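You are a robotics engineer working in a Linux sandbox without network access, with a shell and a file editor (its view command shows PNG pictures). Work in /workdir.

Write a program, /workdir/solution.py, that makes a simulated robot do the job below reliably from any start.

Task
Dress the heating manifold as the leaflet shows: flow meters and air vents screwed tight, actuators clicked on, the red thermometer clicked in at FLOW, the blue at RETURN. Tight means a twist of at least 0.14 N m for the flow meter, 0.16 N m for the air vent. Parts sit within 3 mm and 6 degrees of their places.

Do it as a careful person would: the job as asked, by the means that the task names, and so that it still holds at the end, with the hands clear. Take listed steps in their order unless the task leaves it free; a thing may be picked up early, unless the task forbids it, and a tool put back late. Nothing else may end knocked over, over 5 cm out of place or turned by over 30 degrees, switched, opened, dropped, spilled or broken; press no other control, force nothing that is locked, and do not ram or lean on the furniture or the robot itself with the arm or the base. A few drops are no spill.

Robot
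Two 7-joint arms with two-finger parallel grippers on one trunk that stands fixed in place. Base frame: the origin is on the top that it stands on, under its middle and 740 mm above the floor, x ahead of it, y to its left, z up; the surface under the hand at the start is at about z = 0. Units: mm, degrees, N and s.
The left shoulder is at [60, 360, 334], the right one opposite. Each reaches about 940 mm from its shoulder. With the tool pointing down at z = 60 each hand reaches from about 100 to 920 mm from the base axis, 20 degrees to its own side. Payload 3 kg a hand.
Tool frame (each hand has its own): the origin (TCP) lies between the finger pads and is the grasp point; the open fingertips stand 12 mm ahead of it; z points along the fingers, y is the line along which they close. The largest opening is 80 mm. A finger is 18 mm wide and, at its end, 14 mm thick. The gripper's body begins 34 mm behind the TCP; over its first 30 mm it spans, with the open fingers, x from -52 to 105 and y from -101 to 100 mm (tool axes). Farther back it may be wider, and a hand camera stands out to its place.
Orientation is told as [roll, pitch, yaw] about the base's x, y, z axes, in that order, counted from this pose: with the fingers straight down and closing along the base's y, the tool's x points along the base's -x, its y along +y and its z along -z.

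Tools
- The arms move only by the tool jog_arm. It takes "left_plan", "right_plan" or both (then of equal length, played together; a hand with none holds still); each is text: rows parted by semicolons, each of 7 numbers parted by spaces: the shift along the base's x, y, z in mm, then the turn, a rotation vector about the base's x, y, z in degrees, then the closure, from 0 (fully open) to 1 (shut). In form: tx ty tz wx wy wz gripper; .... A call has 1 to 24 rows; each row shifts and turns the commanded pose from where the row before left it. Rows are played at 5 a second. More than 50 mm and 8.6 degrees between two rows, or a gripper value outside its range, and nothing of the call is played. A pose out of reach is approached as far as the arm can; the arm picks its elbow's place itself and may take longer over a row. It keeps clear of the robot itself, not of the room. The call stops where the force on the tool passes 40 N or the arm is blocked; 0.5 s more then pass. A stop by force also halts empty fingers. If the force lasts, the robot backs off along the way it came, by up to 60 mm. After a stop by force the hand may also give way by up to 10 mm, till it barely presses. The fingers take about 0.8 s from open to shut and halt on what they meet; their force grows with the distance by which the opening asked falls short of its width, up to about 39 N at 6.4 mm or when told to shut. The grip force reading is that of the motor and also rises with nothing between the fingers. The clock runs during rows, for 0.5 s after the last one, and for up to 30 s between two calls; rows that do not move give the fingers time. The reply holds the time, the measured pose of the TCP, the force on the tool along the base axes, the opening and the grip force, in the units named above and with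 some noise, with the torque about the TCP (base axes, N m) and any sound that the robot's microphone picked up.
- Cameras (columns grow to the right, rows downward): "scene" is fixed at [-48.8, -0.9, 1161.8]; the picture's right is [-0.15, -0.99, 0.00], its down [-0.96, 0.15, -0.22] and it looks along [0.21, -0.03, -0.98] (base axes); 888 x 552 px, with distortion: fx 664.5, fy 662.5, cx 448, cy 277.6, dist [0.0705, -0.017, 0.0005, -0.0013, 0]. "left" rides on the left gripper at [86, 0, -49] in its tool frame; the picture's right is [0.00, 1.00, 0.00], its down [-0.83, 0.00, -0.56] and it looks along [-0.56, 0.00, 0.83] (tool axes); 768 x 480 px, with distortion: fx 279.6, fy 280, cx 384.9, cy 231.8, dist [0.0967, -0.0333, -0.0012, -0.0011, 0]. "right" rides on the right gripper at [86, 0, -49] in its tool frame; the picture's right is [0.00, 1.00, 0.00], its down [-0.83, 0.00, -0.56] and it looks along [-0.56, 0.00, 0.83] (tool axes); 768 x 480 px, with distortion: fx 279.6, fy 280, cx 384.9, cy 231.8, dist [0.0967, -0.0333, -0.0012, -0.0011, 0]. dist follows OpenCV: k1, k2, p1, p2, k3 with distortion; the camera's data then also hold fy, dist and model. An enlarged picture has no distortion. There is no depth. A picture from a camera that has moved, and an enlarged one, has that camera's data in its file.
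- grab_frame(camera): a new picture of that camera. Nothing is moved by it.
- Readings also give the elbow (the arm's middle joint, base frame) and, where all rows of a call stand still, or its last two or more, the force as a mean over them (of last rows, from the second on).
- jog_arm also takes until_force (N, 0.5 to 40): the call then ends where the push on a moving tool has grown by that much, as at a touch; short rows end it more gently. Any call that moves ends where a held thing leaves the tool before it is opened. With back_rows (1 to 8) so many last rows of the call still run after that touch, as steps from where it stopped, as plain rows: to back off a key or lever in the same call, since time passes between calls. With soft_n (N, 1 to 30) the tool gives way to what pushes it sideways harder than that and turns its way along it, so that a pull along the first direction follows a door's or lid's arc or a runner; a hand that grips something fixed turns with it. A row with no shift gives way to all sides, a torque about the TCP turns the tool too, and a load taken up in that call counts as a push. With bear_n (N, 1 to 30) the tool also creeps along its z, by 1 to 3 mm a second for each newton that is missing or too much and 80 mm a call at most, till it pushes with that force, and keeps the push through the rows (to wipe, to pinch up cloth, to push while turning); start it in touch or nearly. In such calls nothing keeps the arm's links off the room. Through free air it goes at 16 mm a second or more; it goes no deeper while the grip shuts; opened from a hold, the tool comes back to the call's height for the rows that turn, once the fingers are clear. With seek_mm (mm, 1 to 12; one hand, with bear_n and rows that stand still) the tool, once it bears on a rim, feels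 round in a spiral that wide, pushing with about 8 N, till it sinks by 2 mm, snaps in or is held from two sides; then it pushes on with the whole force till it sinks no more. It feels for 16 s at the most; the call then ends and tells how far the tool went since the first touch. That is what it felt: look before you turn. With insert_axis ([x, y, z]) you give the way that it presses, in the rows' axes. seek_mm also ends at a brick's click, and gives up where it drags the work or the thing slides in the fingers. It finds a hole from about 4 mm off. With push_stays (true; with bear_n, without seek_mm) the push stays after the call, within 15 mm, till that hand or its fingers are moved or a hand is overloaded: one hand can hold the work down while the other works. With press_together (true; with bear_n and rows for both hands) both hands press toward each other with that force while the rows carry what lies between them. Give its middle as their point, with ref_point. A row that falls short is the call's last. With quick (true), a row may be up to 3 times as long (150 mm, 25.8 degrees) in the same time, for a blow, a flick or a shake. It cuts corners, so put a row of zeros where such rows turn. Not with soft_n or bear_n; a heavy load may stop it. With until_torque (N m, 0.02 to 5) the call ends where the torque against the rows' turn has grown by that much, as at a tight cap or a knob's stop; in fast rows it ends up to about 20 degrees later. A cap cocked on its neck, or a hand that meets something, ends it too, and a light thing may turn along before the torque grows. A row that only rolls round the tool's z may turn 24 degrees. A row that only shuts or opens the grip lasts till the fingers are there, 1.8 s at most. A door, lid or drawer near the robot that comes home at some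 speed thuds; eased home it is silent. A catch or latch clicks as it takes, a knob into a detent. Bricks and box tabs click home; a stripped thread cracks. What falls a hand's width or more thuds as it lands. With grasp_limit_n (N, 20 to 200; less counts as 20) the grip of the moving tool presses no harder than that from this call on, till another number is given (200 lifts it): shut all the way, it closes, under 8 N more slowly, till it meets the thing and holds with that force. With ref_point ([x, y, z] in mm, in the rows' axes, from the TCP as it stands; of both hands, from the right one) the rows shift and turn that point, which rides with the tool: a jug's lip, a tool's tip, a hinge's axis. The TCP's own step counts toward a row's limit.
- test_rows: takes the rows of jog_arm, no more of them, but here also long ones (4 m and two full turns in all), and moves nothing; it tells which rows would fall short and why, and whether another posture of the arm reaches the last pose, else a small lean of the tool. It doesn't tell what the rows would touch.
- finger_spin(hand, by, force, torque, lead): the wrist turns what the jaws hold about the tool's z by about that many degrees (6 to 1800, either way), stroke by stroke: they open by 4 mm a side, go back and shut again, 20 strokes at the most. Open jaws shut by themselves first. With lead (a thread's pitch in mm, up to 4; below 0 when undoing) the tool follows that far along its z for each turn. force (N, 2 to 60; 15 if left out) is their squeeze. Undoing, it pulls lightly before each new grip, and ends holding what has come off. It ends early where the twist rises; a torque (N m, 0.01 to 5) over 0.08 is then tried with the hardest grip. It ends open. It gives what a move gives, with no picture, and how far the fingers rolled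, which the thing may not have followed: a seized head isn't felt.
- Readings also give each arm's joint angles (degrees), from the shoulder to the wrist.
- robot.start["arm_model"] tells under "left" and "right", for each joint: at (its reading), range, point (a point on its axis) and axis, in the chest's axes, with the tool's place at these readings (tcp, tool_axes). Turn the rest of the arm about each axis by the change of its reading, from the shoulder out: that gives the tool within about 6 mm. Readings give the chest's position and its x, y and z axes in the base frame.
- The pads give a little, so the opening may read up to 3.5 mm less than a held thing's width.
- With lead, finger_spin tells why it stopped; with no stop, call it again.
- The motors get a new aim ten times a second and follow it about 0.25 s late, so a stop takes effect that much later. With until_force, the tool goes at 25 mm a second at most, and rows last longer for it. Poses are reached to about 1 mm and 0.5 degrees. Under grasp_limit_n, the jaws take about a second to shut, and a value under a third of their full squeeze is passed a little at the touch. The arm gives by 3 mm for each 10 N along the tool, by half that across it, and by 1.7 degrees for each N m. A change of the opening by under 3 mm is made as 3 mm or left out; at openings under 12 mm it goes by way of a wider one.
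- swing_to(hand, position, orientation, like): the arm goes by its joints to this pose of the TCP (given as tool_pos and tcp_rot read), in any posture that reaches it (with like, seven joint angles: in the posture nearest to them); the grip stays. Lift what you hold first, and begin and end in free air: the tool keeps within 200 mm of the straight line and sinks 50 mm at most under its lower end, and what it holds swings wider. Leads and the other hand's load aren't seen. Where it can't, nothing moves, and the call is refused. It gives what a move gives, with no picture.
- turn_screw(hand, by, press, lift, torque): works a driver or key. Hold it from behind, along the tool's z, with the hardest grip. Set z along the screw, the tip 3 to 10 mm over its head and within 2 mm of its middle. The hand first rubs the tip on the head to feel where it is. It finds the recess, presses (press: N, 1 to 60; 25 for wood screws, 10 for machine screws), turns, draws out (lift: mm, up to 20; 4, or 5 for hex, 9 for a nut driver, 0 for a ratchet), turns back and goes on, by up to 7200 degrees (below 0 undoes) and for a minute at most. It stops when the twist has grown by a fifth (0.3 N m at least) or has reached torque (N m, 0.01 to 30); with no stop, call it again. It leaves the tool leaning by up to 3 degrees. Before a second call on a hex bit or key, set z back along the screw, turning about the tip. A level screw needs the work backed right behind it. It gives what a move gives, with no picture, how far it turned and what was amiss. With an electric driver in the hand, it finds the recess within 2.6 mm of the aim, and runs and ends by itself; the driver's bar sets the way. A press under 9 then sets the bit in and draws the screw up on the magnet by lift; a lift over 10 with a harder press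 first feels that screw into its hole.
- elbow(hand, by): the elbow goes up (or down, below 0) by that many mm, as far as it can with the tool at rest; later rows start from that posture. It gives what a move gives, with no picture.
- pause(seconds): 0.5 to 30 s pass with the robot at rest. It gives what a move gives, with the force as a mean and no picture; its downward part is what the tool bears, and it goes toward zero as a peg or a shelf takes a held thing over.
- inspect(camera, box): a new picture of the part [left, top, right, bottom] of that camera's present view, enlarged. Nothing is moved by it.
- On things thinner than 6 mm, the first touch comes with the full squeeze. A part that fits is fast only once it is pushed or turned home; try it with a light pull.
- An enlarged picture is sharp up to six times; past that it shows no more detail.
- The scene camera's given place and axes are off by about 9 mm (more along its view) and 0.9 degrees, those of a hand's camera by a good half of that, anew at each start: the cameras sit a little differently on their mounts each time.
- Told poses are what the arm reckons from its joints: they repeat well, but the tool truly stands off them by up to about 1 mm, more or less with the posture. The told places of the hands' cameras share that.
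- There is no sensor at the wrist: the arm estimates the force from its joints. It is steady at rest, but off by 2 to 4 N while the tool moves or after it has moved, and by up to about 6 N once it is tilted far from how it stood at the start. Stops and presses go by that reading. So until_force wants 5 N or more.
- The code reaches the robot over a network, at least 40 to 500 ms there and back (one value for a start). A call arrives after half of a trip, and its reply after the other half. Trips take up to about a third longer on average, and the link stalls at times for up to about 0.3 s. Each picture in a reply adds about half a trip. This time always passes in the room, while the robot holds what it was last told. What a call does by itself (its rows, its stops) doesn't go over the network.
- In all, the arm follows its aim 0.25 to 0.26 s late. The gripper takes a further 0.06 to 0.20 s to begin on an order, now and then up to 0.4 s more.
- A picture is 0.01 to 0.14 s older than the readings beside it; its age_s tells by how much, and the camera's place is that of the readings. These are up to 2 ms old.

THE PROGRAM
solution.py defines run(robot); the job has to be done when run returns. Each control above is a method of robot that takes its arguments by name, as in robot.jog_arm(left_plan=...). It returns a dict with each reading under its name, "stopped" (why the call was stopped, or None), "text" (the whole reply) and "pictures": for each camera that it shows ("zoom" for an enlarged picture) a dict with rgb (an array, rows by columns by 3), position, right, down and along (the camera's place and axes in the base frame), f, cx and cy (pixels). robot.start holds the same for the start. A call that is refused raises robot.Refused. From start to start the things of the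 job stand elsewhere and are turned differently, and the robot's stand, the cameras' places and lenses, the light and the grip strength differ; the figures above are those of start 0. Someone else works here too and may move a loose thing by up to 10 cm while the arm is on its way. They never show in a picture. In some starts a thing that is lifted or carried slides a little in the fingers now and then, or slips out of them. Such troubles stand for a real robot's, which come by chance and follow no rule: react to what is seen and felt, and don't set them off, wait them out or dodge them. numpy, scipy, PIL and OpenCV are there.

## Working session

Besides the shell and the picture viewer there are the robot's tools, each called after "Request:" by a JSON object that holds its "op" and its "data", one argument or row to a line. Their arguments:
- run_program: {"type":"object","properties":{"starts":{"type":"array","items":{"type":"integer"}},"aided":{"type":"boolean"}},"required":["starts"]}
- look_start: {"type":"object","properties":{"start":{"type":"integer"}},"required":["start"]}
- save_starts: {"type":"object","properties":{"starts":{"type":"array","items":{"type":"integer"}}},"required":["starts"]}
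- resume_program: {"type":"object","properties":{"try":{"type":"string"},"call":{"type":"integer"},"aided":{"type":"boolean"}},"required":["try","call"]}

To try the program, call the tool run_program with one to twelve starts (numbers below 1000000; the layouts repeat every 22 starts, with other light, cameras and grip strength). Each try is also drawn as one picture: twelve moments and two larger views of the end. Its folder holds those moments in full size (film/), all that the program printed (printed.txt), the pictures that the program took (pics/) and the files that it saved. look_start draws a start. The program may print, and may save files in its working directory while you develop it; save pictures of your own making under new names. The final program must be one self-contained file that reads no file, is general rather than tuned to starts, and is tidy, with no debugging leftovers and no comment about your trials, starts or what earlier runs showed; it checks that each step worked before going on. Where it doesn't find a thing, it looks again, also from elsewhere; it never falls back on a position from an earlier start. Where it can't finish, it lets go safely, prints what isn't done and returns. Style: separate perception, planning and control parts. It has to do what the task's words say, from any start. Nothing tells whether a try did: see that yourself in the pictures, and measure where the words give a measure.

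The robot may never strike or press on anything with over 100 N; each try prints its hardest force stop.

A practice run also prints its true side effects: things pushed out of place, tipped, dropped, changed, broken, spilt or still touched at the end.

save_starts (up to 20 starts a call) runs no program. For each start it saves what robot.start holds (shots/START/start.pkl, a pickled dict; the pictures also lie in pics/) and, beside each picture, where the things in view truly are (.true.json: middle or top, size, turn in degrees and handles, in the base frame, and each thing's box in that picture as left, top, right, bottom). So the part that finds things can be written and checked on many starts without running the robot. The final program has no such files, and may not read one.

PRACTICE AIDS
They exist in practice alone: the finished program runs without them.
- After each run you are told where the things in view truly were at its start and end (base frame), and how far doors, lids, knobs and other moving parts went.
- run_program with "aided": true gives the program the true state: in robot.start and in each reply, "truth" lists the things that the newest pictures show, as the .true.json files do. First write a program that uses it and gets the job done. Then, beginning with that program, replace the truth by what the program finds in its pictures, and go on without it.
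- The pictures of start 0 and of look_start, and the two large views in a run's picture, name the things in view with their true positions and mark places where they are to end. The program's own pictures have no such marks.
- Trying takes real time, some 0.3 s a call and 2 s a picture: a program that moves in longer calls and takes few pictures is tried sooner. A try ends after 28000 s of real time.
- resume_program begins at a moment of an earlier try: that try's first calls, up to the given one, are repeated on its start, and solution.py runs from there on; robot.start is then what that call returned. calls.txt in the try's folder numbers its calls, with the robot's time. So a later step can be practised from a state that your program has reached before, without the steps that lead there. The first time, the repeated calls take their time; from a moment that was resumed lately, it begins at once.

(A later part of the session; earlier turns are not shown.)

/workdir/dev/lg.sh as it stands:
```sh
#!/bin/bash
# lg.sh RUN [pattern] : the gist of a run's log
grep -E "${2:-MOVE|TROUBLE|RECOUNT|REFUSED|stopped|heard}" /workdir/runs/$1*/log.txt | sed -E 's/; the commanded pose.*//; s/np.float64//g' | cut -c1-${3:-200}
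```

```bash
cd /workdir && cat src/60_arm.py src/70_crew.py
```

```text
# ======================================================================================
# Control
# ======================================================================================

STILL = np.zeros(6)


class Trouble(Exception):
    """A step did not go as planned."""


class OutOfReach(Trouble):
    """An arm cannot get to where it was sent."""


@dataclass
class Load:
    """What a gripper holds: the part, its pose in the tool's frame and its width between the fingers."""

    part: Part
    held: Pose
    width: float


class Link:
    """Passes calls to the robot, and keeps its newest readings and what it has heard."""

    def __init__(self, robot):
        self.robot = robot
        self.readings, self.heard = dict(robot.start), ""

    def __call__(self, name, **arguments):
        try:
            reply = getattr(self.robot, name)(**arguments)
        except self.robot.Refused as refusal:
            raise Trouble(f"{name} was refused: {refusal}") from None
        if "time" in reply:
            self.readings = reply
            self.heard += "".join(line for line in reply["text"].splitlines() if line.startswith("heard"))
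        return reply


class Arm:
    """One arm with its gripper and its camera. Its aim is the pose that it was last told to hold."""

    def __init__(self, link, side):
        self.link, self.side, self.camera = link, side, Camera()
        start = link.robot.start
        chest = Pose(start["chest position"], np.transpose(start["chest axes"]))
        self.chain = Chain(start["arm_model"][side], chest)
        self.aim, self.opening = self.pose, self.width
        self.load, self.manifold = None, None

    def _read(self, name):
        return np.array(self.link.readings[f"{self.side}_{name}"], float)

    @property
    def pose(self):
        R = Rotation.from_euler("xyz", self._read("tcp_rot"), degrees=True).as_matrix()
        return Pose(self._read("tool_pos"), R @ TOOL_DOWN)

    @property
    def joints(self):
        return self._read("joint angles")

    @property
    def width(self):
        return float(self._read("grip_width"))

    @property
    def twist(self):
        """The torque with which the tool turns a screw in."""
        return float(-self._read("torque") @ self.aim.axis)

    def _plan(self, rows):
        closure = np.clip(1 - self.opening / 80, 0, 1)
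        return {f"{self.side}_plan": ";".join(" ".join(f"{value:.3f}" for value in (*row, closure)) for row in rows)}

    def jog(self, rows, **options):
        reply = self.link("jog_arm", **self._plan(rows), **options)
        for row in rows:
            self.aim = Pose(self.aim.p + row[:3], turn(row[3:]) @ self.aim.R)
        if reply["stopped"] or "bear_n" in options or not self.pose.is_near(self.aim, 4, 3):
            self.aim = self.pose
        self._check_load()
        return reply

    def line(self, target, step=30.0, **options):
        """Moves straight toward a pose."""
        offset = self.aim.offset_to(target)
        count = int(max(np.linalg.norm(offset[:3]) / step, np.linalg.norm(offset[3:]) / 8)) + 1
        self.jog([offset / count] * min(count, 23) + [STILL], **options)

    def settle(self, target):
        """Moves straight through free air to a pose, as exactly as the arm can."""
        self.line(target)
        if not self.pose.is_near(target, 1.3, 1):
            self.aim = self.pose
            self.line(target)
        if not self.pose.is_near(target, 2, 1.5):
            raise OutOfReach(f"the {self.side} arm does not get to its place")

    def roll(self, angle):
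        """Turns the tool about its own axis, the way that tightens a screw if the angle is positive."""
        count = int(abs(angle) / 15) + 1
        self.jog([np.r_[0, 0, 0, self.aim.axis * angle / count]] * count + [STILL])

    def make_room_to_roll(self, wanted):
        """Rolls toward the middle of the wrist's free arc; returns how far it can then roll either way."""
        room = []
        for way, to_limit in ((-1, self.chain.high[6] - self.joints[6]), (1, self.joints[6] - self.chain.low[6])):
            text = self.link("test_rows", **self._plan([np.r_[0, 0, 0, self.aim.axis * way * 8]] * 24))["text"]
            short = re.search(r"fall short: row (\d+)", text)
            room.append(min(to_limit, 8 * (int(short[1]) - 1.5) if short else 192))
        half = min(wanted, sum(room) / 2)
        self.roll(np.clip(0, half - room[0], room[1] - half))
        return half

    def push(self, force, rows=8, **options):
        """Bears straight down with a force."""
        self.jog([STILL] * rows, bear_n=force, insert_axis=[0, 0, -1], **options)

    def spin(self, angle, **options):
        """Turns a screw by strokes, as far as the wrist has room."""
        self.link("finger_spin", hand=self.side, by=round(angle), **options)
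        self.aim, self.opening = self.pose, self.width

    def swing(self, q):
        """Goes to a posture by the joints. A swing that is refused is made in halves, and a short one by rows."""
        target = self.chain.forward(q)[0]
        rpy = Rotation.from_matrix(target.R @ TOOL_DOWN.T).as_euler("xyz", degrees=True)
        try:
            reply = self.link("swing_to", hand=self.side, position=target.p.round(2).tolist(),
                              orientation=rpy.round(3).tolist(), like=np.round(q, 1).tolist())
            self.aim = target if self.pose.is_near(target, 4, 3) and not reply["stopped"] else self.pose
        except Trouble:
            if np.abs(q - self.joints).max() > 12:
                self.swing((self.joints + q) / 2)
                self.swing(q)
            else:
                self.line(target)
        self._check_load()
        if not self.pose.is_near(target, 10, 5):
            raise OutOfReach(f"the {self.side} arm stopped on its way")

    def _check_load(self):
        if self.load and self.width < self.load.width / 2:
            name, self.load = self.load.part.kind.name, None
            raise Trouble(f"the {name} slipped out of the fingers")

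    def grip(self, force=200):
        self.opening = 0.0
        self.jog([STILL] * 2, grasp_limit_n=force)

    def open(self, width):
        self.load, self.opening = None, width
        self.jog([STILL] * 2)

    def set_down(self):
        """Lowers the load onto whatever is below it, and lets go."""
        high = self.aim
        self.line(high.shifted(-high.p[2] * UP), until_force=8)
        self.open(min(80.0, self.width + 12))
        self.line(high)

    def _view(self, picture, screens):
        return View(picture, self.camera, [solid.moved(self.pose) for solid in fingers(self.width)] + screens)

    def picture(self, screens):
        return self._view(self.link("grab_frame", camera=self.side)["pictures"][self.side], screens)

    def close_up(self, point, radius, screens):
        """An enlarged picture of a ball round a point."""
        lens = self._view(self.link.robot.start["pictures"][self.side], [])
        local = (self.pose * HAND_CAMERA * self.camera.error).local(point)
        half = np.minimum(lens.focal[0] * radius / max(local[2], 20) * np.array([1.6, 1]), lens.size / 2)
        middle = np.clip(lens.image(local), half, lens.size - half)
        box = np.round(np.r_[middle - half, middle + half]).astype(int).tolist()
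        return self._view(self.link("inspect", camera=self.side, box=box)["pictures"]["zoom"], screens)


class Crew:
    """The two arms in their world: moving through free air and looking about."""

    SURVEY = {"left": ((235, 330, 18), (-30, 330, 3), (-50, 120, 3), (170, 110, 3)),
              "right": ((235, -480, 18), (-20, -480, 3), (-50, -230, 3), (200, -240, 12))}

    def __init__(self, robot):
        self.link = Link(robot)
        self.arms = {side: Arm(self.link, side) for side in HANDS}
        self.world = World({side: arm.chain for side, arm in self.arms.items()})
        self.doubted, self.swings = [], itertools.cycle((45, -45, 0))

    def note_postures(self):
        self.world.joints = {side: arm.joints for side, arm in self.arms.items()}

    def body(self, arm):
        hand = hand_points(round(arm.width))
        return np.vstack([hand, load_points(arm.load.part.kind, arm.load.held)]) if arm.load else hand

    def travel(self, arm, goal):
        """Goes to a posture through free air, and by another way if the first one is blocked."""
        shunned = []
        while len(shunned) < 3:
            self.note_postures()
            stops = Router(self.world, arm.side, self.body(arm), shunned).route(arm.joints, goal)
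            if stops is None:
                break
            try:
                for q in stops:
                    arm.swing(q)
                return
            except OutOfReach:
                if np.abs(arm.joints - goal).max() < 12:
                    break
                shunned.append(arm.joints + 15 * unit(q - arm.joints))
        raise OutOfReach(f"the {arm.side} arm finds no free way")

    def park(self, arm):
        goal = self.world.parked(arm.side)
        if np.abs(arm.joints - goal).max() > 8:
            self.travel(arm, goal)

    def screens(self, arm):
        """What may hide things from a hand camera, besides the parts."""
        self.note_postures()
        return self.world.furniture() + self.world.arm_solids(other(arm.side))

    def face(self, arm, target, distance, heading, lean):
        """Brings a hand camera to look at a point; tells whether it got there."""
        self.note_postures()
        options = vantages(self.world, arm.side, target, distance, heading, lean, self.body(arm))
        for q in itertools.islice(options, 3):
            try:
                self.travel(arm, q)
            except Trouble:
                continue
            arm.jog([STILL])
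            return True
        return False

    def take_turn(self, arm):
        """Gives the table to one arm."""
        self.park(self.arms[other(arm.side)])

    def _sweep(self, arm, heading=0):
        """Wide pictures of this arm's half of the table."""
        self.take_turn(arm)
        return [arm.picture(self.screens(arm)) for x, y, lean in self.SURVEY[arm.side]
                if self.face(arm, self.world.manifold.pose([x, y, 0]), 330, heading, lean)]

    def _circle(self, arm, offset=0):
        """Wide and enlarged pictures of the manifold from three sides."""
        wide, close = [], []
        middle, way = self.world.manifold.pose(Manifold.MIDDLE), 1 if arm.side == "right" else -1
        for heading, radius in ((0, 125), (90, 160), (170, 125)):
            if self.face(arm, middle, 250, way * (heading + offset), 24):
                wide.append(arm.picture(self.screens(arm)))
                close.append(arm.close_up(middle, radius, self.screens(arm)))
        return wide, close

    def _spot_manifold(self):
        """Finds the manifold roughly: in the scene camera, with the arms out of the way if need be, else by hand."""
        scene = View(self.link.robot.start["pictures"]["scene"], Camera())
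        learn_table(scene.camera, [scene])
        if manifold := find_manifold([scene]):
            return manifold
        for arm in self.arms.values():
            self.park(arm)
        if manifold := find_manifold([View(self.link("grab_frame", camera="scene")["pictures"]["scene"], scene.camera)]):
            return manifold
        for arm in self.arms.values():
            self.take_turn(arm)
            if self.face(arm, np.array([350.0, 0, 0]), 450, 0, 20):
                view = arm.picture(self.screens(arm))
                learn_table(arm.camera, [view])
                if manifold := find_manifold([view]):
                    return manifold
        raise Trouble("the manifold is nowhere to be seen")

    def survey(self):
        """Finds the manifold, the leaflet and the parts, and calibrates both hand cameras on the manifold."""
        world, wide, close = self.world, {}, {}
        world.manifold = self._spot_manifold()
        for side, arm in self.arms.items():
            sweep, (circle, close[side]) = self._sweep(arm), self._circle(arm)
            wide[side] = sweep + circle
            learn_table(arm.camera, wide[side])
        rough = find_manifold(sum(wide.values(), [])) or world.manifold
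        for side, arm in self.arms.items():
            arm.manifold = calibrate(arm.camera, wide[side] + close[side], rough)
        left, right = (arm.manifold.pose for arm in self.arms.values())
        world.manifold = Manifold(flat_pose(*(left.p + right.p)[:2] / 2, heading_of(left.R[:, 0] + right.R[:, 0])))
        world.leaflet = find_leaflet(sum(wide.values(), []), world.manifold)
        world.surveyed = True
        self._recount([view.behind(world.furniture()) for side in HANDS for view in wide[side] + close[side]])

    def _recount(self, views, middle=None, reach=(360, 650)):
        """Forgets the loose parts that the pictures show to be gone, and notes those that were missing."""
        world = self.world
        middle = [340, world.manifold.pose.p[1]] if middle is None else middle
        world.parts = [part for part in world.parts if part.seated or not is_gone(views, part.kind, part.pose)]
        for _, kind, pose in find_parts(views, world.manifold, world.missing(), middle, reach, world.things()):
            doubts = sum(part.kind is kind and np.linalg.norm(part.middle - kind.middle(pose)) < 8
                         for part in self.doubted)
            if kind in world.missing() and doubts < 2:
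                world.parts.append(Part(kind, pose))

    def doubt(self, part):
        """A close look did not show a part where it was thought to be."""
        self.world.parts.remove(part)
        self.doubted.append(Part(part.kind, part.pose))

    def search_near(self, arm, point):
        """Looks from two sides at the table round a point."""
        point = np.r_[point[:2], 0]
        self.take_turn(arm)
        heading = heading_of(point - arm.chain.shoulder)
        views = [arm.picture(self.screens(arm)) for swing in (-45, 45) if self.face(arm, point, 260, heading + swing, 12)]
        self._recount(views, point, (170, 170))

    def search_everywhere(self):
        """Looks over the whole table, from other sides each time."""
        swing = next(self.swings)
        self._recount([view for arm in self.arms.values()
                       for view in self._sweep(arm, swing) + self._circle(arm, swing)[0]])
```

```bash
cd /workdir && cat src/75_handling.py src/80_job.py
```

```text
class Handling:
    """One move of one part, each step of it checked by sight or by feel."""

    PITCH = 1.5
    # The squeeze under which the fingers slip on a screwed part at about twice the twist that makes it tight.
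    TIGHTENING = {METER: 200, VENT: 25}
    FIRM_TWIST = 0.2
    CLICKING = (ACTUATOR, *DIALS)

    def __init__(self, crew, move):
        self.crew, self.world, self.move = crew, crew.world, move
        self.arm, self.part, self.kind = crew.arms[move.side], move.part, move.part.kind
        self.stop, self.pick = move.pick, move.pick.tool

    def run(self):
        if isinstance(self.move.grip, Hook):
            self._drag()
            return
        self._take()
        self._approach(self.move.put)
        if self.move.seat:
            self._fit(self.move.seat)
        else:
            self._put_down(self.move.goal)

    def recover(self):
        """After trouble: frees the hand, puts back what it holds and looks for what has moved or fallen."""
        arm, seat, place = self.arm, self.move.seat, self.arm.pose.p
        if arm.opening == 0 and not arm.load:
            arm.open(self.stop.opening)
        if np.linalg.norm((place - self.stop.tool.p)[:2]) < 90 and place[2] < self.stop.hover.p[2] - 3:
            self._rise()
        if arm.load:
            self._approach(self.move.pick)
            self._lower(self.pick, 10)
            self._let_go(self.part.pose)
            place = self.pick.p
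        elif seat and self.part not in self.world.parts and np.linalg.norm((place - seat.pose.p)[:2]) < 50:
            self._approach(self.move.put)
            self._see_on_seat(seat, self._as_seen(seat.pose), fastened=False)
        if not self.part.seated:
            self.crew.search_near(arm, place)

    def _close_up(self, shape, pose, screens=()):
        radius = np.hypot(shape.radius, shape.height / 2) + 12
        around = [solid for part in self.world.parts if np.linalg.norm((part.pose.p - pose.p)[:2]) > 8
                  for solid in part.solids]
        return self.arm.close_up(pose.at(shape.height / 2), radius, [*self.crew.screens(self.arm), *around, *screens])

    def _as_seen(self, pose):
        """A pose on the manifold as this arm and its camera have it."""
        return self.arm.manifold.pose * self.world.manifold.pose.inverse() * pose

    def _approach(self, stop):
        self.stop = stop
        self.crew.travel(self.arm, stop.joints)
        self.arm.settle(stop.hover)

    def _rise(self):
        aim = self.arm.aim
        self.arm.line(Pose([*aim.p[:2], self.stop.hover.p[2]], aim.R))

    def _lower(self, target, force):
        """Goes down to a pose, unless something is in the way; returns how far short of it the tool stays."""
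        self.arm.line(target, until_force=force)
        return self.arm.pose.p[2] - target.p[2]

    def _see_part(self):
        """Measures where the part rests under the hand; tells whether it is there."""
        part, view = self.part, self._close_up(self.kind, self.part.pose)
        if part.perched:
            pose, score = locate_fitted(view, self.kind, part.pose)
        else:
            pose, score = locate_resting([view], self.kind, part.pose, self.world.manifold)
        if score > LIKELY:
            part.pose = pose
        return score > LIKELY

    def _reach_for_part(self):
        """Brings the open hand over the part, and aims it anew by what it sees there."""
        arm, part, stop = self.arm, self.part, self.move.pick
        self.crew.take_turn(arm)
        arm.open(stop.opening)
        self._approach(stop)
        planned = Part(self.kind, part.pose)
        if not self._see_part():
            self.crew.doubt(part)
            raise Trouble(f"the {self.kind.name} is not where it was expected")
        swing = np.eye(3) if abs(part.pose.axis[2]) > 0.95 else turn_onto(planned.pose.axis, part.pose.axis)
        self.pick = stop.tool.turned(swing, planned.middle).shifted(part.middle - planned.middle)
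        arm.settle(self.pick.shifted((stop.rise - 8) * UP))

    def _drag(self):
        shift = self.move.goal.p - self.part.pose.p
        self._reach_for_part()
        if self._lower(self.pick, 8) > 8:
            raise Trouble(f"the fingers met something on their way to the {self.kind.name}")
        self.stop, self.part.pose = self.move.put, self.part.pose.shifted(shift)
        self.arm.line(self.arm.aim.shifted(shift), until_force=20)
        self._rise()
        self._look_after()

    def _look_after(self):
        """Looks for the part where it has just been left."""
        if not self._see_part():
            self.world.parts.remove(self.part)
            self.crew.search_near(self.arm, self.part.middle)

    def _take(self):
        arm, part, grip = self.arm, self.part, self.move.grip
        self._reach_for_part()
        if self._lower(self.pick, 14) > 2.5:
            raise Trouble(f"the fingers met something on their way to the {self.kind.name}")
        if part.perched:
            self._loosen()
        arm.grip()
        self.world.parts.remove(part)
        if not grip.width - 5 < arm.width < grip.straddle + 3:
            raise Trouble(f"the fingers did not close on the {self.kind.name}")
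        arm.load = Load(part, self.move.held, arm.width)
        self._rise()

    def _loosen(self):
        """Frees a part that is perched on its seat, with no more than a light pull."""
        arm = self.arm
        if self.kind in self.TIGHTENING:
            arm.make_room_to_roll(90)
            arm.spin(-1800, force=40, lead=-self.PITCH)
        arm.grip()
        if self._lower(arm.aim.shifted(8 * UP), 10) < -2:
            raise Trouble(f"the {self.kind.name} is stuck")

    def _see_load(self):
        """Measures how the part sits in the fingers."""
        arm, tool = self.arm, self.arm.pose
        expected = tool * arm.load.held
        pose, score = locate_held(self._close_up(self.kind, expected), self.kind, expected, tool)
        if score < LIKELY:
            raise Trouble(f"the {self.kind.name} does not sit in the fingers as it should")
        arm.load.held = tool.inverse() * pose

    def _tool_for(self, goal, share=1.0):
        """The pose of the tool that has the load at a goal and takes out a share of its lean; None if it has no room."""
        tool = self.stop.tool
        pose = tool * self.arm.load.held
        righting = turn(share * turn_vector(turn_onto(pose.axis, goal.axis)))
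        tool = tool.turned(righting, pose.p).shifted(goal.p - pose.p)
        hand = tool(hand_points(round(self.arm.width + 4)))
        return tool if min(hand[:, 2].min(), Obstacles(self.world.things()).gap(hand)) > -2 else None

    def _let_go(self, pose):
        self.part.pose = pose
        self.world.parts.append(self.part)
        self.arm.open(self.stop.opening)
        self._rise()

    def _put_down(self, goal):
        tool, release = self.stop.tool, self.move.grip.release
        if not release:
            self._see_load()
            tool = self._tool_for(goal) or self._tool_for(goal, 0.5) or self._tool_for(goal, 0) or tool
        self.arm.settle(tool.shifted(25 * UP))
        if self._lower(tool.shifted(-0.5 * UP), 12) > 15:
            raise Trouble(f"something is in the way of putting the {self.kind.name} down")
        spot = self.world.manifold.ground(self.kind.middle(goal))
        self.part.perched = False
        self._let_go(self.kind.resting(spot, heading_of(goal.axis), self.kind.settled(release)))
        self._look_after()

    def _see_seat(self, seat):
        """The seat's pose as the camera sees it past the load."""
        arm, base = self.arm, self._as_seen(seat.base)
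        view = self._close_up(seat.guide, base, [solid.moved(arm.pose * arm.load.held) for solid in self.kind.solids])
        return self._as_seen(seat.pose).shifted(locate_guide(view, seat.guide, base))

    def _height_over(self, pose):
        return (self.arm.pose * self.arm.load.held).p[2] - pose.p[2]

    def _insert(self, seat, pose):
        """Brings the part over or into its guide; tells whether it passed the rim."""
        arm, tool = self.arm, self._tool_for(pose.shifted(seat.drop * UP))
        if tool is None:
            raise Trouble(f"the {self.kind.name} has slid too far in the fingers")
        above = tool.shifted((seat.mouth - seat.drop + 6) * UP)
        if self._lower(above, 16) > 5:
            return False
        arm.settle(above)
        if seat.drop:
            return self._lower(tool, 16) < 3
        arm.push(8, 14)
        if self._height_over(pose) > seat.mouth - 2.5:
            arm.push(10, seek_mm=4)
        return self._height_over(pose) < seat.mouth - 2.5

    def _click(self):
        """Presses the part home; tells whether it snapped in."""
        for force in (16, 27, 34):
            if "snap" not in self.arm.link.heard:
                self.arm.push(force)
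        return "snap" in self.arm.link.heard

    def _embrace(self, pose, height):
        """Puts the open fingers squarely round a part that stands at a height on its thread."""
        arm, grip = self.arm, self.move.grip
        arm.open(grip.width + 10)
        arm.settle(Pose(pose.at(grip.height + height), turn_onto(arm.aim.axis, -UP) @ arm.aim.R))

    def _screw(self, pose, height):
        """Runs the part down its thread, and goes on by single strokes until the fingers keep slipping on it."""
        arm, firm = self.arm, 0
        self._embrace(pose, height)
        arm.make_room_to_roll(90)
        if height > 1:
            arm.spin(360 * (height - 0.7) / self.PITCH, force=15, lead=self.PITCH)
        arm.spin(480, force=15, lead=self.PITCH, torque=0.25)
        self._embrace(pose, 0)
        half = arm.make_room_to_roll(40)
        arm.roll(-half)
        for _ in range(int(1800 / max(2 * half, 30))):
            arm.grip(self.TIGHTENING[self.kind])
            arm.roll(2 * half)
            firm = firm + 1 if arm.twist > self.FIRM_TWIST else 0
            if firm == 2:
                return
            arm.open(self.move.grip.width + 10)
            arm.roll(-2 * half)
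        raise Trouble(f"the {self.kind.name} does not come tight")

    def _see_on_seat(self, seat, pose, fastened):
        """Notes whether the part is on its seat, and whether it is home there."""
        part = self.part
        seen, score = locate_fitted(self._close_up(self.kind, pose), self.kind, pose)
        self.world.parts = [known for known in self.world.parts if known is not part]
        if score > LIKELY:
            part.seated = seen.p[2] - pose.p[2] < 2 and (fastened or self.kind in (COLLAR, RING))
            part.pose, part.perched = seat.pose if part.seated else seen, not part.seated
            self.world.parts.append(part)

    def _fit(self, seat):
        arm = self.arm
        for _ in range(3):
            self._see_load()
            pose = self._see_seat(seat)
            arm.link.heard = ""
            if self._insert(seat, pose) and (self.kind not in self.CLICKING or self._click()):
                break
            self._rise()
        else:
            raise Trouble(f"the {seat.name} does not go on")
        if self.kind in self.TIGHTENING:
            self._screw(pose, self._height_over(pose))
        self._let_go(seat.pose)
        self._see_on_seat(seat, pose, fastened=True)
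        if not self.part.seated:
            raise Trouble(f"the {seat.name} is not seen home on its place")


# ======================================================================================
# The job
# ======================================================================================


class Job:
    """Fills the seats one after the other."""

    MOVES_PER_SEAT = 20

    def __init__(self, robot):
        self.crew = Crew(robot)
        self.world, self.agenda, self.failed = self.crew.world, None, []

    def _carry_out(self, move):
        """Makes a move; a pose of the tool at which things go wrong again is avoided from then on."""
        handling = Handling(self.crew, move)
        try:
            handling.run()
        except Trouble as trouble:
            print(f"Trying again: {trouble}.")
            tool = handling.stop.tool
            if isinstance(trouble, OutOfReach) or sum(tool.is_near(pose, 15, 12) for pose in self.failed) > 1:
                self.world.barred[move.side].append(tool)
            self.failed.append(tool)
            self._recover(handling)
            if handling.kind in self.world.missing():
                self.crew.search_everywhere()
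        if move.part.seated:
            move.seat.part = move.part

    @staticmethod
    def _recover(handling):
        for _ in range(2):
            try:
                return handling.recover()
            except Trouble as trouble:
                print(f"Trying again: {trouble}.")
        return handling.recover()

    def _fill(self, seat):
        searches = 0
        for _ in range(self.MOVES_PER_SEAT):
            if move := self.agenda.next_move():
                self._carry_out(move)
                if seat.part:
                    return
            elif searches < 3:
                searches += 1
                self.crew.search_everywhere()
            else:
                raise Trouble(f"there is no {seat.kind.name} that the arms can get at")
        raise Trouble(f"the {seat.name} could not be fitted")

    def work(self):
        self.crew.survey()
        self.agenda = Agenda(self.world)
        while self.agenda.todo:
            self._fill(self.agenda.todo[0])

    def let_go(self):
        for arm in self.crew.arms.values():
            if arm.load:
                arm.set_down()

    def withdraw(self):
        for arm in self.crew.arms.values():
            self.crew.park(arm)

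    def report(self):
        left = [seat.name for seat in self.agenda.todo] if self.agenda else ["everything"]
        print(f"Not done: {', '.join(left)}." if left else "The manifold is dressed.")


def run(robot):
    job = Job(robot)
    for step in (job.work, job.let_go, job.withdraw):
        try:
            step()
        except Trouble as trouble:
            print(f"Giving up: {trouble}.")
    job.report()
```

```bash
cd /workdir && ls runs/035_start27 | head -30; dev/lg.sh 035_start27 "MOVE|TROUBLE|RECOUNT|stopped|heard" 230 | head -190
```

```text
calls.txt
film
film.png
log.txt
o0058_resting.jpg
o0077_resting.jpg
o0085_held.jpg
o0086_guide.jpg
o0124_fitted.jpg
o0130_resting.jpg
o0141_held.jpg
o0146_resting.jpg
o0153_resting.jpg
o0162_held.jpg
o0163_guide.jpg
o0225_fitted.jpg
o0234_resting.jpg
o0257_resting.jpg
o0267_held.jpg
o0289_resting.jpg
o0304_resting.jpg
o0314_held.jpg
o0319_resting.jpg
o0326_resting.jpg
o0335_held.jpg
o0336_guide.jpg
o0374_fitted.jpg
o0382_resting.jpg
o0394_resting.jpg
o0399_resting.jpg
[50] RECOUNT gone [] new 20 missing [] cpu 53
[50] MOVE air vent ~ left h28 t110 s0 r0 [ 467.4 -207.    16. ] tilt 90 -> [480. 400.  16.] cost 1.0 0.3 cpu 54
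[62] * jog_arm l  t=95 [ 467.9 -206.4   81.1] F [ 1.3 -1.8 -0.1] w 0.0 q7 -92.4 T 0.15 stopped in row 4 (left hand): the held thing left the tool
[62] TROUBLE the air vent slipped out of the fingers
[70] RECOUNT gone [] new [('air vent', [428.0, -213.0, 27.0], 0)] missing [] cpu 56
[70] MOVE flow meter 1 right h44 t0 s0 r0 [335. 191.  28.] tilt 0 -> [374.7 -15.3  94.5] cost 0.1 0.1 cpu 56
[97] * finger_spin r {'by': 480, 'force': 15, 'lead': 1.5, 'torque': 0.25} t=226 [374.8 -14.6 108.6] F [ 1.4  0.7 -0.5] w 25.5 q7 43.4 T -0.01 fingers rolled: 258.0 | strokes: 4 | stopped: the twist at the wrist rose to the torque
[124] MOVE flow meter ^ left h42 t72 s0 r0 [362.6 264.8  11. ] tilt 97 -> [480. 400.  28.] cost 0.5 0.3 cpu 58
[146] MOVE flow meter 2 left h44 t0 s0 r0 [480.1 400.4  28. ] tilt 0 -> [374.7 -65.3  94.5] cost 0.1 0.0 cpu 59
[174] * finger_spin l {'by': 480, 'force': 15, 'lead': 1.5, 'torque': 0.25} t=422 [374.4 -65.6 111.2] F [-0.2 -1.3  2.1] w 25.5 q7 -95.2 T 0.21 fingers rolled: 195.0 | strokes: 5 | stopped: the twist at the wrist rose to the torqu
[225] MOVE flow meter ^ left h42 t72 s0 r0 [547.2 229.9  11. ] tilt 97 -> [480. 300.  28.] cost 0.6 0.4 cpu 60
[238] * jog_arm l  t=516 [533.6 240.1  81.7] F [ 1.8 -2.3 -0.4] w 0.0 q7 -3.5 T 0.02 stopped in row 4 (left hand): the held thing left the tool
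[238] TROUBLE the flow meter slipped out of the fingers
[247] RECOUNT gone [] new [('flow meter', [490.0, 275.0, 11.0], 97)] missing [] cpu 61
[247] MOVE flow meter ^ right h42 t72 s0 r0 [490.2 275.2  11. ] tilt 97 -> [430. 250.  28.] cost 0.7 0.4 cpu 62
[269] TROUBLE the right arm does not get to its place
[284] RECOUNT gone [] new [] missing [] cpu 63
[284] MOVE flow meter ^ right h42 t72 s0 r0 [489.7 275.8  11. ] tilt 97 -> [430. 250.  28.] cost 0.7 0.5 cpu 63
[293] * jog_arm r  t=595 [475.6 285.3  81.3] F [ 1.5 -0.5 -0.1] w 0.0 q7 100.1 T -0.14 stopped in row 4 (right hand): the held thing left the tool
[293] TROUBLE the flow meter slipped out of the fingers
[300] RECOUNT gone [] new [('flow meter', [495.0, 284.0, 11.0], 97)] missing [] cpu 64
[300] MOVE flow meter ^ right h42 t72 s0 r0 [495.1 283.6  11. ] tilt 97 -> [430. 250.  28.] cost 0.6 0.5 cpu 64
[319] MOVE flow meter 3 left h44 t0 s0 r0 [429.5 249.9  28. ] tilt 0 -> [ 374.8 -115.3   94.5] cost 0.1 0.0 cpu 65
[347] * finger_spin l {'by': 480, 'force': 15, 'lead': 1.5, 'torque': 0.25} t=763 [ 374.9 -116.   111.6] F [ 1.8 -1.5 -0.8] w 25.5 q7 -46.2 T 0.05 fingers rolled: 144.0 | strokes: 5 | stopped: the twist at the wrist rose to the to
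[374] MOVE flow meter ~ right pinch9 [364.6 118.5  11. ] tilt 97 -> [330. 250.  11.] cost 0.7 0.1 cpu 67
[394] MOVE flow meter ^ right h42 t72 s0 r0 [330.9 250.3  11. ] tilt 97 -> [330. 250.  28.] cost 0.3 0.5 cpu 68
[412] MOVE flow meter 4 right h44 t0 s0 r0 [329.7 250.3  28. ] tilt 0 -> [ 374.8 -165.3   94.5] cost 0.1 0.0 cpu 69
[441] * finger_spin r {'by': 480, 'force': 15, 'lead': 1.5, 'torque': 0.25} t=996 [ 374.9 -165.   108.1] F [ 0.4 -0.1 -0.1] w 25.5 q7 -50.7 T -0.17 fingers rolled: 335.0 | strokes: 6 | stopped: the twist at the wrist rose to the t
[496] MOVE air vent at FLOW left h37 t0 s0 r0 [ 428.1 -213.4   27. ] tilt 0 -> [ 374.9 -230.3   93.5] cost 0.4 0.0 cpu 71
[522] * finger_spin l {'by': 480, 'force': 15, 'lead': 1.5, 'torque': 0.25} t=1203 [ 374.5 -230.9  103.7] F [ 1.2 -2.8  2. ] w 48.3 q7 -26.1 T 0.04 fingers rolled: 205.0 | strokes: 4 | stopped: the twist at the wrist rose to the t
[541] MOVE air vent at RETURN left h37 t0 s0 r0 [ 486.3 -130.5   27. ] tilt 0 -> [ 284.9 -230.4   93.5] cost 0.4 0.1 cpu 72
[567] * finger_spin l {'by': 480, 'force': 15, 'lead': 1.5, 'torque': 0.25} t=1351 [ 285.1 -230.1  104. ] F [-0.1 -3.4  1.5] w 48.6 q7 -51.1 T 0.06 fingers rolled: 210.0 | strokes: 4 | stopped: the twist at the wrist rose to the t
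[598] MOVE locking collar 1 right h20 t0 s0 r0 [173.9 106.2   8. ] tilt 0 -> [374.7 -15.3  79.5] cost -0.0 0.5 cpu 74
[620] MOVE locking collar ^ right h12 t-15 s0 r0 [213.2 335.4   8. ] tilt 0 -> [280. 250.   8.] cost 0.2 0.1 cpu 77
[624] TROUBLE swing_to was refused: it found no way there; nothing moved
[625] TROUBLE swing_to was refused: it found no way there; nothing moved
[640] MOVE locking collar 2 right h20 t0 s0 r0 [279.8 249.9   8. ] tilt 0 -> [374.7 -65.3  79.5] cost 0.1 0.5 cpu 78
[659] MOVE locking collar ^ right h12 t45 s0 r0 [560.7 158.2   8. ] tilt 0 -> [280. 250.   8.] cost 0.2 0.3 cpu 81
[680] MOVE locking collar 3 right h20 t0 s0 r0 [280.3 250.5   8. ] tilt 0 -> [ 374.8 -115.3   79.5] cost 0.1 0.5 cpu 82
[700] MOVE locking collar ^ left h14.3 t55 s0 r0 [ 75.9 240.1   8. ] tilt 0 -> [480. 250.   8.] cost 1.1 0.3 cpu 83
[721] MOVE locking collar 4 left h20 t0 s0 r0 [480.4 250.3   8. ] tilt 0 -> [ 374.8 -165.3   79.5] cost 0.1 0.4 cpu 85
[742] MOVE red thermometer ~ left pinch27 [455.  -72.9  12.9] tilt 47 -> [480.  250.   13.6] cost 0.7 0.3 cpu 86
[756] * jog_arm l {'until_force': 12} t=1616 [503.5 250.   48.1] F [ 0.1 -2.7  0.3] w 12.9 q7 -76.5 T 0.03 stopped in row 2 (left hand): the force on the tool changed by as much as was asked
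[765] RECOUNT gone [] new [('red thermometer', [500.0, 250.0, 20.0], 90)] missing [] cpu 88
[765] MOVE red thermometer at FLOW left h25 t60 s0 r0 [499.6 250.1  20. ] tilt 90 -> [374.6  53.7  84.1] cost 0.2 0.3 cpu 88
[769] TROUBLE the red thermometer is not where it was expected
[775] RECOUNT gone [] new [('red thermometer', [453.0, 289.0, 20.0], 90)] missing [] cpu 89
[775] MOVE red thermometer at FLOW left h25 t60 s0 r0 [453.2 288.5  20. ] tilt 90 -> [374.6  53.7  84.1] cost 0.5 0.3 cpu 89
[795] TROUBLE jog_arm was refused: 34 is not a number from 1 to 30
[808] RECOUNT gone [] new [] missing [] cpu 90
[808] MOVE red thermometer at FLOW left h25 t60 s0 r0 [453.1 289.2  20. ] tilt 90 -> [374.6  53.7  84.1] cost 0.5 0.3 cpu 91
[828] TROUBLE jog_arm was refused: 34 is not a number from 1 to 30
[842] RECOUNT gone [] new [] missing [] cpu 92
[842] MOVE red thermometer at FLOW left h25 t60 s0 r0 [457.6 287.2  20. ] tilt 90 -> [374.6  53.7  84.1] cost 0.5 0.3 cpu 92
[862] TROUBLE jog_arm was refused: 34 is not a number from 1 to 30
[866] * jog_arm l {'until_force': 10} t=1801 [460.6 297.2  25.1] F [ 1.9 -2.8  1.5] w 38.7 q7 -153.8 T -0.01 stopped in row 4 (left hand): the force on the tool changed by as much as was asked
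[876] RECOUNT gone [] new [] missing [] cpu 93
[876] MOVE red thermometer at FLOW left h25 t60 s0 r0 [459. 286.  20.] tilt 90 -> [374.6  53.7  84.1] cost 0.5 0.4 cpu 93
[896] TROUBLE jog_arm was refused: 34 is not a number from 1 to 30
[910] RECOUNT gone [] new [] missing [] cpu 95
[910] MOVE red thermometer at FLOW left h25 t60 s0 r0 [459.  284.6  20. ] tilt 90 -> [374.6  53.7  84.1] cost 0.5 0.4 cpu 95
[930] TROUBLE jog_arm was refused: 34 is not a number from 1 to 30
[944] RECOUNT gone [] new [] missing [] cpu 96
[944] MOVE red thermometer at FLOW left h25 t60 s0 r0 [459.6 283.9  20. ] tilt 90 -> [374.6  53.7  84.1] cost 0.5 0.4 cpu 97
[964] TROUBLE jog_arm was refused: 34 is not a number from 1 to 30
[977] RECOUNT gone [] new [] missing [] cpu 98
[977] MOVE red thermometer at FLOW left h25 t60 s0 r0 [453.6 284.   20. ] tilt 90 -> [374.6  53.7  84.1] cost 0.5 0.5 cpu 98
[997] TROUBLE jog_arm was refused: 34 is not a number from 1 to 30
[1011] RECOUNT gone [] new [] missing [] cpu 100
[1011] MOVE red thermometer at FLOW left h25 t60 s0 r0 [454.7 283.7  20. ] tilt 90 -> [374.6  53.7  84.1] cost 0.5 0.5 cpu 100
[1031] TROUBLE jog_arm was refused: 34 is not a number from 1 to 30
[1045] RECOUNT gone [] new [] missing [] cpu 101
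[1045] MOVE red thermometer at FLOW left h25 t60 s0 r0 [458.4 281.9  20. ] tilt 90 -> [374.6  53.7  84.1] cost 0.5 0.5 cpu 102
[1065] TROUBLE jog_arm was refused: 34 is not a number from 1 to 30
[1079] RECOUNT gone [] new [] missing [] cpu 103
[1079] MOVE red thermometer at FLOW left h25 t60 s0 r0 [453.4 282.4  20. ] tilt 90 -> [374.6  53.7  84.1] cost 0.5 0.5 cpu 103
[1088] * jog_arm l  t=2174 [456.5 291.7  88.1] F [ 0.8 -1.9 -2. ] w 29.1 q7 -144.5 T -0.1 stopped in row 4 (left hand): the held thing left the tool
[1089] TROUBLE the red thermometer slipped out of the fingers
[1102] RECOUNT gone [] new [] missing ['red thermometer'] cpu 104
[1153] RECOUNT gone [] new [('red thermometer', [452.0, 265.0, 16.0], 180)] missing [] cpu 108
[1153] MOVE red thermometer ~ right h25 t155 s0 r0 [452.  265.1  16. ] tilt 180 -> [280.  250.   22.2] cost 0.1 0.7 cpu 109
[1173] MOVE red thermometer at FLOW right h25 t60 s0 r0 [278.3 246.   20. ] tilt 90 -> [374.6  53.7  84.1] cost 0.2 0.1 cpu 110
[1194] * jog_arm r {'bear_n': 16} t=2304 [376.2  56.7  94.7] F [-3.8 -6.3 13.5] w 39.0 q7 3.2 T 0.0 heard: snap
[1197] MOVE blue thermometer at RETURN left h28 t0 s0 r0 [464.8  32.9  22. ] tilt 0 -> [284.6  53.6  84.1] cost 0.6 0.1 cpu 112
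[1220] * jog_arm l {'bear_n': 27} t=2344 [284.7  53.2  99.4] F [-5.1  5.6 28.6] w 38.7 q7 -113.9 T 0.11 heard: snap
[1223] MOVE adapter ring 1 right h14 t0 s0 r0 [ 454.5 -496.8    5.5] tilt 0 -> [284.7 -15.4  72. ] cost 0.0 0.5 cpu 113
[1246] MOVE adapter ring 2 left h14 t0 s0 r0 [190.3 -63.3   5.5] tilt 0 -> [284.7 -65.4  72. ] cost 0.2 0.7 cpu 115
[1267] MOVE adapter ring 3 left h14 t0 s0 r0 [ 213.1 -248.1    5.5] tilt 0 -> [ 284.8 -115.4   72. ] cost 1.3 0.7 cpu 116
[1287] MOVE adapter ring ^ right h14.3 t55 s0 r0 [ 124.3 -491.9    5.5] tilt 0 -> [380.  250.    5.5] cost 0.3 0.3 cpu 122
[1292] * swing_to r  t=2456 [ 400.8 -608.9  425.4] F [-1.5 -3.3 -3.7] w 47.4 q7 -35.8 T -0.21 stopped (right hand): the force on the tool passed its limit at 125 N (the readings are from after the stop)
[1292] TROUBLE the right arm stopped on its way
[1303] * swing_to r  t=2473 [ 165.6 -557.4  136.1] F [-0.4 -4.  -1.4] w 31.5 q7 -8.2 T -0.4 the right wrist leant on something, up to 91 N | hardest press of base, trunk or arm so far: 65 N | stopped (right hand): the force on the
[1303] TROUBLE the right arm stopped on its way
[1304] * swing_to r  t=2474 [ 165.7 -557.9  165. ] F [-1.5 -0.9 -0.7] w 31.5 q7 -9.2 T -0.3 the right wrist leant on something, up to 25 N | hardest press of base, trunk or arm so far: 65 N | stopped (right hand): the force on the
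[1304] TROUBLE the right arm stopped on its way
[1313] TROUBLE something is in the way of putting the adapter ring down
[1318] * swing_to r  t=2495 [ 367.1 -607.7  255.8] F [-1.   2.6 -2.7] w 30.9 q7 -21.0 T -0.12 hardest press of base, trunk or arm so far: 65 N | stopped (right hand): the force on the tool passed its limit at 70 N (the readings ar
[1318] TROUBLE the right arm stopped on its way
[1326] RECOUNT gone [] new [] missing [] cpu 123
[1326] MOVE adapter ring ^ right h14.3 t55 s0 r0 [ 124.9 -491.8    5.5] tilt 0 -> [380.  250.    5.5] cost 0.3 0.3 cpu 127
[1335] * swing_to r  t=2524 [ 163.9 -558.2  141.5] F [-0.8 -2.8 -1.2] w 30.9 q7 -8.2 T -0.14 the right wrist leant on something, up to 55 N | hardest press of base, trunk or arm so far: 65 N | stopped (right hand): the arm was blo
[1335] TROUBLE the right arm stopped on its way
[1336] * swing_to r  t=2524 [ 163.4 -557.6  151.7] F [-0.1 -1.6 -1.3] w 30.9 q7 -8.5 T -0.34 the right wrist leant on something, up to 14 N | hardest press of base, trunk or arm so far: 65 N | stopped (right hand): the arm was blo
[1336] TROUBLE the right arm stopped on its way
[1345] TROUBLE something is in the way of putting the adapter ring down
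[1350] * swing_to r  t=2547 [ 379.8 -605.9  253.9] F [ 0.  -3.  -2.4] w 30.9 q7 -22.0 T -0.29 hardest press of base, trunk or arm so far: 65 N | stopped (right hand): the force on the tool passed its limit at 57 N (the readings ar
[1350] TROUBLE the right arm stopped on its way
[1358] RECOUNT gone [] new [] missing [] cpu 128
[1358] MOVE adapter ring ^ right h14.3 t55 s0 r0 [ 122.2 -490.7    5.5] tilt 0 -> [380.  250.    5.5] cost 0.3 0.3 cpu 132
[1367] * swing_to r  t=2575 [ 161.9 -557.7  139.8] F [ 1.8 -5.9  1. ] w 30.9 q7 -8.7 T -0.39 the right wrist leant on something, up to 107 N | hardest press of base, trunk or arm so far: 65 N | stopped (right hand): the arm was bl
[1367] TROUBLE the right arm stopped on its way
[1368] * swing_to r  t=2576 [ 160.7 -556.7  149.2] F [-0.4 -3.  -1.6] w 30.9 q7 -9.4 T -0.16 the right wrist leant on something, up to 29 N | hardest press of base, trunk or arm so far: 65 N | stopped (right hand): the arm was blo
[1368] TROUBLE the right arm stopped on its way
[1372] * swing_to r  t=2583 [555.6 -19.8 101.3] F [0.  0.5 0. ] w 30.9 q7 -39.0 T 0.1 hardest press of base, trunk or arm so far: 65 N | stopped (right hand): the force on the tool passed its limit at 40 N (the readings are from a
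[1372] TROUBLE the right arm stopped on its way
[1372] TROUBLE the right arm finds no free way
[1380] * jog_arm r {'until_force': 10} t=2598 [ 126.  -492.9   18.6] F [ 1.9 -1.5 -1.5] w 30.9 q7 0.1 T 0.07 hardest press of base, trunk or arm so far: 65 N | stopped in row 4 (right hand): the force on the tool changed by as muc
[1382] RECOUNT gone [] new [] missing [] cpu 133
[1382] MOVE adapter ring ^ right h14.3 t55 s0 r0 [ 121.3 -490.2    5.5] tilt 0 -> [380.  250.    5.5] cost 0.3 0.2 cpu 137
[1391] * swing_to r  t=2616 [ 164.6 -559.5  122.7] F [-0.9 -1.3 -2.1] w 30.9 q7 -8.0 T -0.08 the right wrist leant on something, up to 63 N | hardest press of base, trunk or arm so far: 65 N | stopped (right hand): the force on th
[1391] TROUBLE the right arm stopped on its way
[1400] TROUBLE the right arm does not get to its place
[1402] * swing_to r  t=2632 [587.1  20.8 165.6] F [-3.8  2.   3.6] w 30.9 q7 -40.7 T 0.3 hardest press of base, trunk or arm so far: 65 N | stopped (right hand): the force on the tool passed its limit at 40 N (the readings are fro
[1402] TROUBLE the right arm stopped on its way
[1410] * jog_arm r {'until_force': 10} t=2646 [ 125.4 -492.5   21.3] F [-1.  -2.3 -1.6] w 30.9 q7 0.2 T -0.26 hardest press of base, trunk or arm so far: 65 N | stopped in row 4 (right hand): the force on the tool changed by as mu
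[1412] RECOUNT gone [] new [] missing [] cpu 138
[1412] MOVE adapter ring ^ right h14.3 t55 s0 r0 [ 120.3 -490.     5.5] tilt 0 -> [380.  250.    5.5] cost 0.3 0.4 cpu 143
[1421] * swing_to r  t=2664 [ 158.8 -557.7  140.3] F [-1.1 -3.5 -2.4] w 31.2 q7 -8.4 T -0.37 the right wrist leant on something, up to 57 N | hardest press of base, trunk or arm so far: 65 N | stopped (right hand): the arm was blo
[1421] TROUBLE the right arm stopped on its way
[1425] * swing_to r  t=2672 [ 537.8 -150.3  134.3] F [-0.4 -1.9 -1.4] w 30.9 q7 26.9 T -0.03 the right wrist leant on something, up to 145 N | hardest press of base, trunk or arm so far: 130 N | stopped (right hand): the arm was b
[1425] TROUBLE the right arm stopped on its way
[1437] MOVE adapter ring 4 left h14 t0 s0 r0 [380.5 249.6   5.5] tilt 0 -> [ 284.8 -165.4   72. ] cost 0.3 0.7 cpu 144
[1462] MOVE actuator 1 right h38 t0 s0 r0 [ 410.9 -312.4   26.5] tilt 0 -> [284.7 -15.4  93. ] cost 0.1 0.1 cpu 145
[1484] * jog_arm r {'bear_n': 27} t=2763 [284.1 -14.7 104.3] F [-1.8 -5.8 24.9] w 39.6 q7 9.8 T -0.18 heard: snap | hardest press of base, trunk or arm so far: 130 N
[1487] MOVE actuator ^ left h35 t70 s0 r-15 [ 328.8 -356.8   20.5] tilt 90 -> [480.  250.   26.5] cost 1.6 0.4 cpu 147
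[1504] * swing_to l  t=2796 [483.8 259.5 171. ] F [-0.4 -3.8  0.6] w 39.3 q7 14.9 T -0.21 the left wrist leant on something, up to 54 N | hardest press of base, trunk or arm so far: 130 N | stopped (left hand): the force on the to
[1504] TROUBLE the left arm stopped on its way
[1505] * swing_to l  t=2797 [491.8 256.6 171.5] F [-1.1 -3.8  0.9] w 39.3 q7 15.6 T -0.02 the left wrist leant on something, up to 39 N | hardest press of base, trunk or arm so far: 130 N | stopped (left hand): the arm was blocked
[1505] TROUBLE the left arm stopped on its way
[1506] * swing_to l  t=2798 [500.7 253.5 167.6] F [ 0.9 -2.9  0.5] w 39.3 q7 16.2 T -0.09 the left wrist leant on something, up to 74 N | hardest press of base, trunk or arm so far: 130 N | stopped (left hand): the arm was blocked
[1506] TROUBLE the left arm stopped on its way
[1506] TROUBLE the left arm finds no free way
[1512] * jog_arm l {'until_force': 10} t=2811 [ 319.7 -353.1   27.7] F [-2.2 -3.6 -0.3] w 39.0 q7 61.2 T 0.26 hardest press of base, trunk or arm so far: 130 N | stopped in row 4 (left hand): the force on the tool changed by as mu
[1520] RECOUNT gone [] new [] missing [] cpu 148
[1520] MOVE actuator ^ left h35 t70 s0 r-15 [ 328.8 -357.3   20.5] tilt 90 -> [480.  250.   26.5] cost 1.6 0.3 cpu 148
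[1536] TROUBLE the left arm does not get to its place
[1539] * swing_to l  t=2851 [ 448.  -239.2  184.4] F [ 0.9 -1.5  0.7] w 0.0 q7 47.9 T 0.14 heard: thud | hardest press of base, trunk or arm so far: 130 N | stopped (left hand): the held thing left the tool
[1539] TROUBLE the actuator slipped out of the fingers
[1548] RECOUNT gone [] new [('actuator', [484.0, -229.0, 26.0], 180)] missing [] cpu 153
[1548] MOVE actuator ~ right hook [ 483.8 -229.2   26.5] tilt 180 -> [ 438.8 -307.1   26.5] cost 0.6 0.7 cpu 159
[1568] RECOUNT gone [] new [('actuator', [485.0, -229.0, 26.0], 180)] missing [] cpu 161
[1568] MOVE actuator ~ right hook [ 484.6 -228.9   26.5] tilt 180 -> [ 439.6 -306.8   26.5] cost 0.6 0.7 cpu 168
[1584] RECOUNT gone [] new [('actuator', [484.0, -229.0, 26.0], 180)] missing [] cpu 170
[1584] MOVE actuator ~ right hook [ 484.5 -229.1   26.5] tilt 180 -> [ 439.5 -307.    26.5] cost 0.6 0.7 cpu 177
[1600] RECOUNT gone [] new [('actuator', [484.0, -229.0, 26.0], 180)] missing [] cpu 179
[1600] MOVE actuator ~ right hook [ 484.5 -229.1   26.5] tilt 180 -> [ 439.5 -307.1   26.5] cost 0.6 0.7 cpu 186
[1616] RECOUNT gone [] new [('actuator', [484.0, -229.0, 26.0], 180)] missing [] cpu 188
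[1616] MOVE actuator ~ right hook [ 484.3 -229.3   26.5] tilt 180 -> [ 439.3 -307.2   26.5] cost 0.6 0.7 cpu 195
[1632] RECOUNT gone [] new [('actuator', [484.0, -229.0, 26.0], 180)] missing [] cpu 197
[1632] MOVE actuator ~ right hook [ 484.4 -229.4   26.5] tilt 180 -> [ 439.4 -307.3   26.5] cost 0.6 0.7 cpu 204
[1648] RECOUNT gone [] new [('actuator', [484.0, -230.0, 26.0], 180)] missing [] cpu 206
[1648] MOVE actuator ~ right hook [ 484.1 -229.6   26.5] tilt 180 -> [ 439.1 -307.6   26.5] cost 0.6 0.7 cpu 213
[1664] RECOUNT gone [] new [('actuator', [484.0, -230.0, 26.0], 180)] missing [] cpu 215
[1664] MOVE actuator ~ right hook [ 484.4 -229.6   26.5] tilt 180 -> [ 439.4 -307.5   26.5] cost 0.6 0.7 cpu 222
[1680] RECOUNT gone [] new [('actuator', [484.0, -230.0, 26.0], 180)] missing [] cpu 224
[1680] MOVE actuator ~ right hook [ 484.2 -229.9   26.5] tilt 180 -> [ 439.2 -307.8   26.5] cost 0.6 0.6 cpu 231
[1686] * jog_arm r {'until_force': 8} t=3117 [ 469.4 -284.3   72.7] F [-0.1 -2.9  1.3] w 79.5 q7 20.8 T 0.0 hardest press of base, trunk or arm so far: 130 N | stopped in row 3 (right hand): the force on the tool changed by as muc
[1696] RECOUNT gone [] new [('actuator', [484.0, -230.0, 26.0], 180)] missing [] cpu 233
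[1696] MOVE actuator ~ right hook [ 484.  -229.8   26.5] tilt 180 -> [ 439.  -307.8   26.5] cost 0.6 0.7 cpu 240
[1712] RECOUNT gone [] new [('actuator', [484.0, -230.0, 26.0], 180)] missing [] cpu 242
[1712] MOVE actuator ~ right hook [ 484.  -230.    26.5] tilt 180 -> [ 439.  -308.    26.5] cost 0.6 0.6 cpu 249
[1718] * jog_arm r {'until_force': 8} t=3175 [ 469.3 -284.6   72.7] F [-0.7 -1.4  0.8] w 79.5 q7 20.6 T -0.09 hardest press of base, trunk or arm so far: 130 N | stopped in row 3 (right hand): the force on the tool changed by as m
[1728] RECOUNT gone [] new [('actuator', [484.0, -230.0, 26.0], 180)] missing [] cpu 251
[1728] MOVE actuator ~ right hook [ 484.3 -229.7   26.5] tilt 180 -> [ 439.3 -307.6   26.5] cost 0.6 0.6 cpu 258
[1734] * jog_arm r {'until_force': 8} t=3204 [ 469.3 -284.    72.8] F [-0.3  1.2  0.4] w 79.5 q7 21.0 T -0.02 hardest press of base, trunk or arm so far: 130 N | stopped in row 3 (right hand): the force on the tool changed by as m
[1744] RECOUNT gone [] new [('actuator', [484.0, -230.0, 26.0], 180)] missing [] cpu 261
[1744] MOVE actuator ~ right hook [ 484.2 -229.8   26.5] tilt 180 -> [ 439.2 -307.7   26.5] cost 0.6 0.6 cpu 268
[1750] * jog_arm r {'until_force': 8} t=3233 [ 469.6 -284.2   72.6] F [-0.6  0.7  0.7] w 79.5 q7 20.8 T 0.0 hardest press of base, trunk or arm so far: 130 N | stopped in row 3 (right hand): the force on the tool changed by as muc
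[1760] RECOUNT gone [] new [('actuator', [484.0, -230.0, 26.0], 180)] missing [] cpu 270
[1760] MOVE actuator ~ right hook [ 484.3 -229.8   26.5] tilt 180 -> [ 439.3 -307.7   26.5] cost 0.6 0.6 cpu 277
[1766] * jog_arm r {'until_force': 8} t=3262 [ 469.5 -284.5   72.7] F [ 0.5 -1.6  1.2] w 79.5 q7 20.8 T 0.09 hardest press of base, trunk or arm so far: 130 N | stopped in row 3 (right hand): the force on the tool changed by as mu
[1776] RECOUNT gone [] new [('actuator', [484.0, -230.0, 26.0], 180)] missing [] cpu 280
[1776] MOVE actuator ~ right hook [ 484.4 -229.7   26.5] tilt 180 -> [ 439.4 -307.6   26.5] cost 0.6 0.6 cpu 287
[1782] * jog_arm r {'until_force': 8} t=3291 [ 469.9 -284.3   72.6] F [-0.9 -1.1 -0.1] w 79.5 q7 20.7 T 0.08 hardest press of base, trunk or arm so far: 130 N | stopped in row 3 (right hand): the force on the tool changed by as mu
[1792] RECOUNT gone [] new [('actuator', [485.0, -230.0, 26.0], 180)] missing [] cpu 289
[1792] MOVE actuator ~ right hook [ 484.7 -229.8   26.5] tilt 180 -> [ 439.7 -307.7   26.5] cost 0.6 0.6 cpu 296
[1808] RECOUNT gone [] new [('actuator', [485.0, -230.0, 26.0], 180)] missing [] cpu 298
[1808] MOVE actuator ~ left hook [ 484.6 -229.7   26.5] tilt 180 -> [ 439.6 -307.7   26.5] cost 0.6 0.6 cpu 305
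[1828] RECOUNT gone [] new [('actuator', [483.0, -230.0, 26.0], 180)] missing [] cpu 307
[1828] MOVE actuator ~ right hook [ 483.4 -230.    26.5] tilt 180 -> [ 438.4 -308.    26.5] cost 0.6 0.6 cpu 314
```

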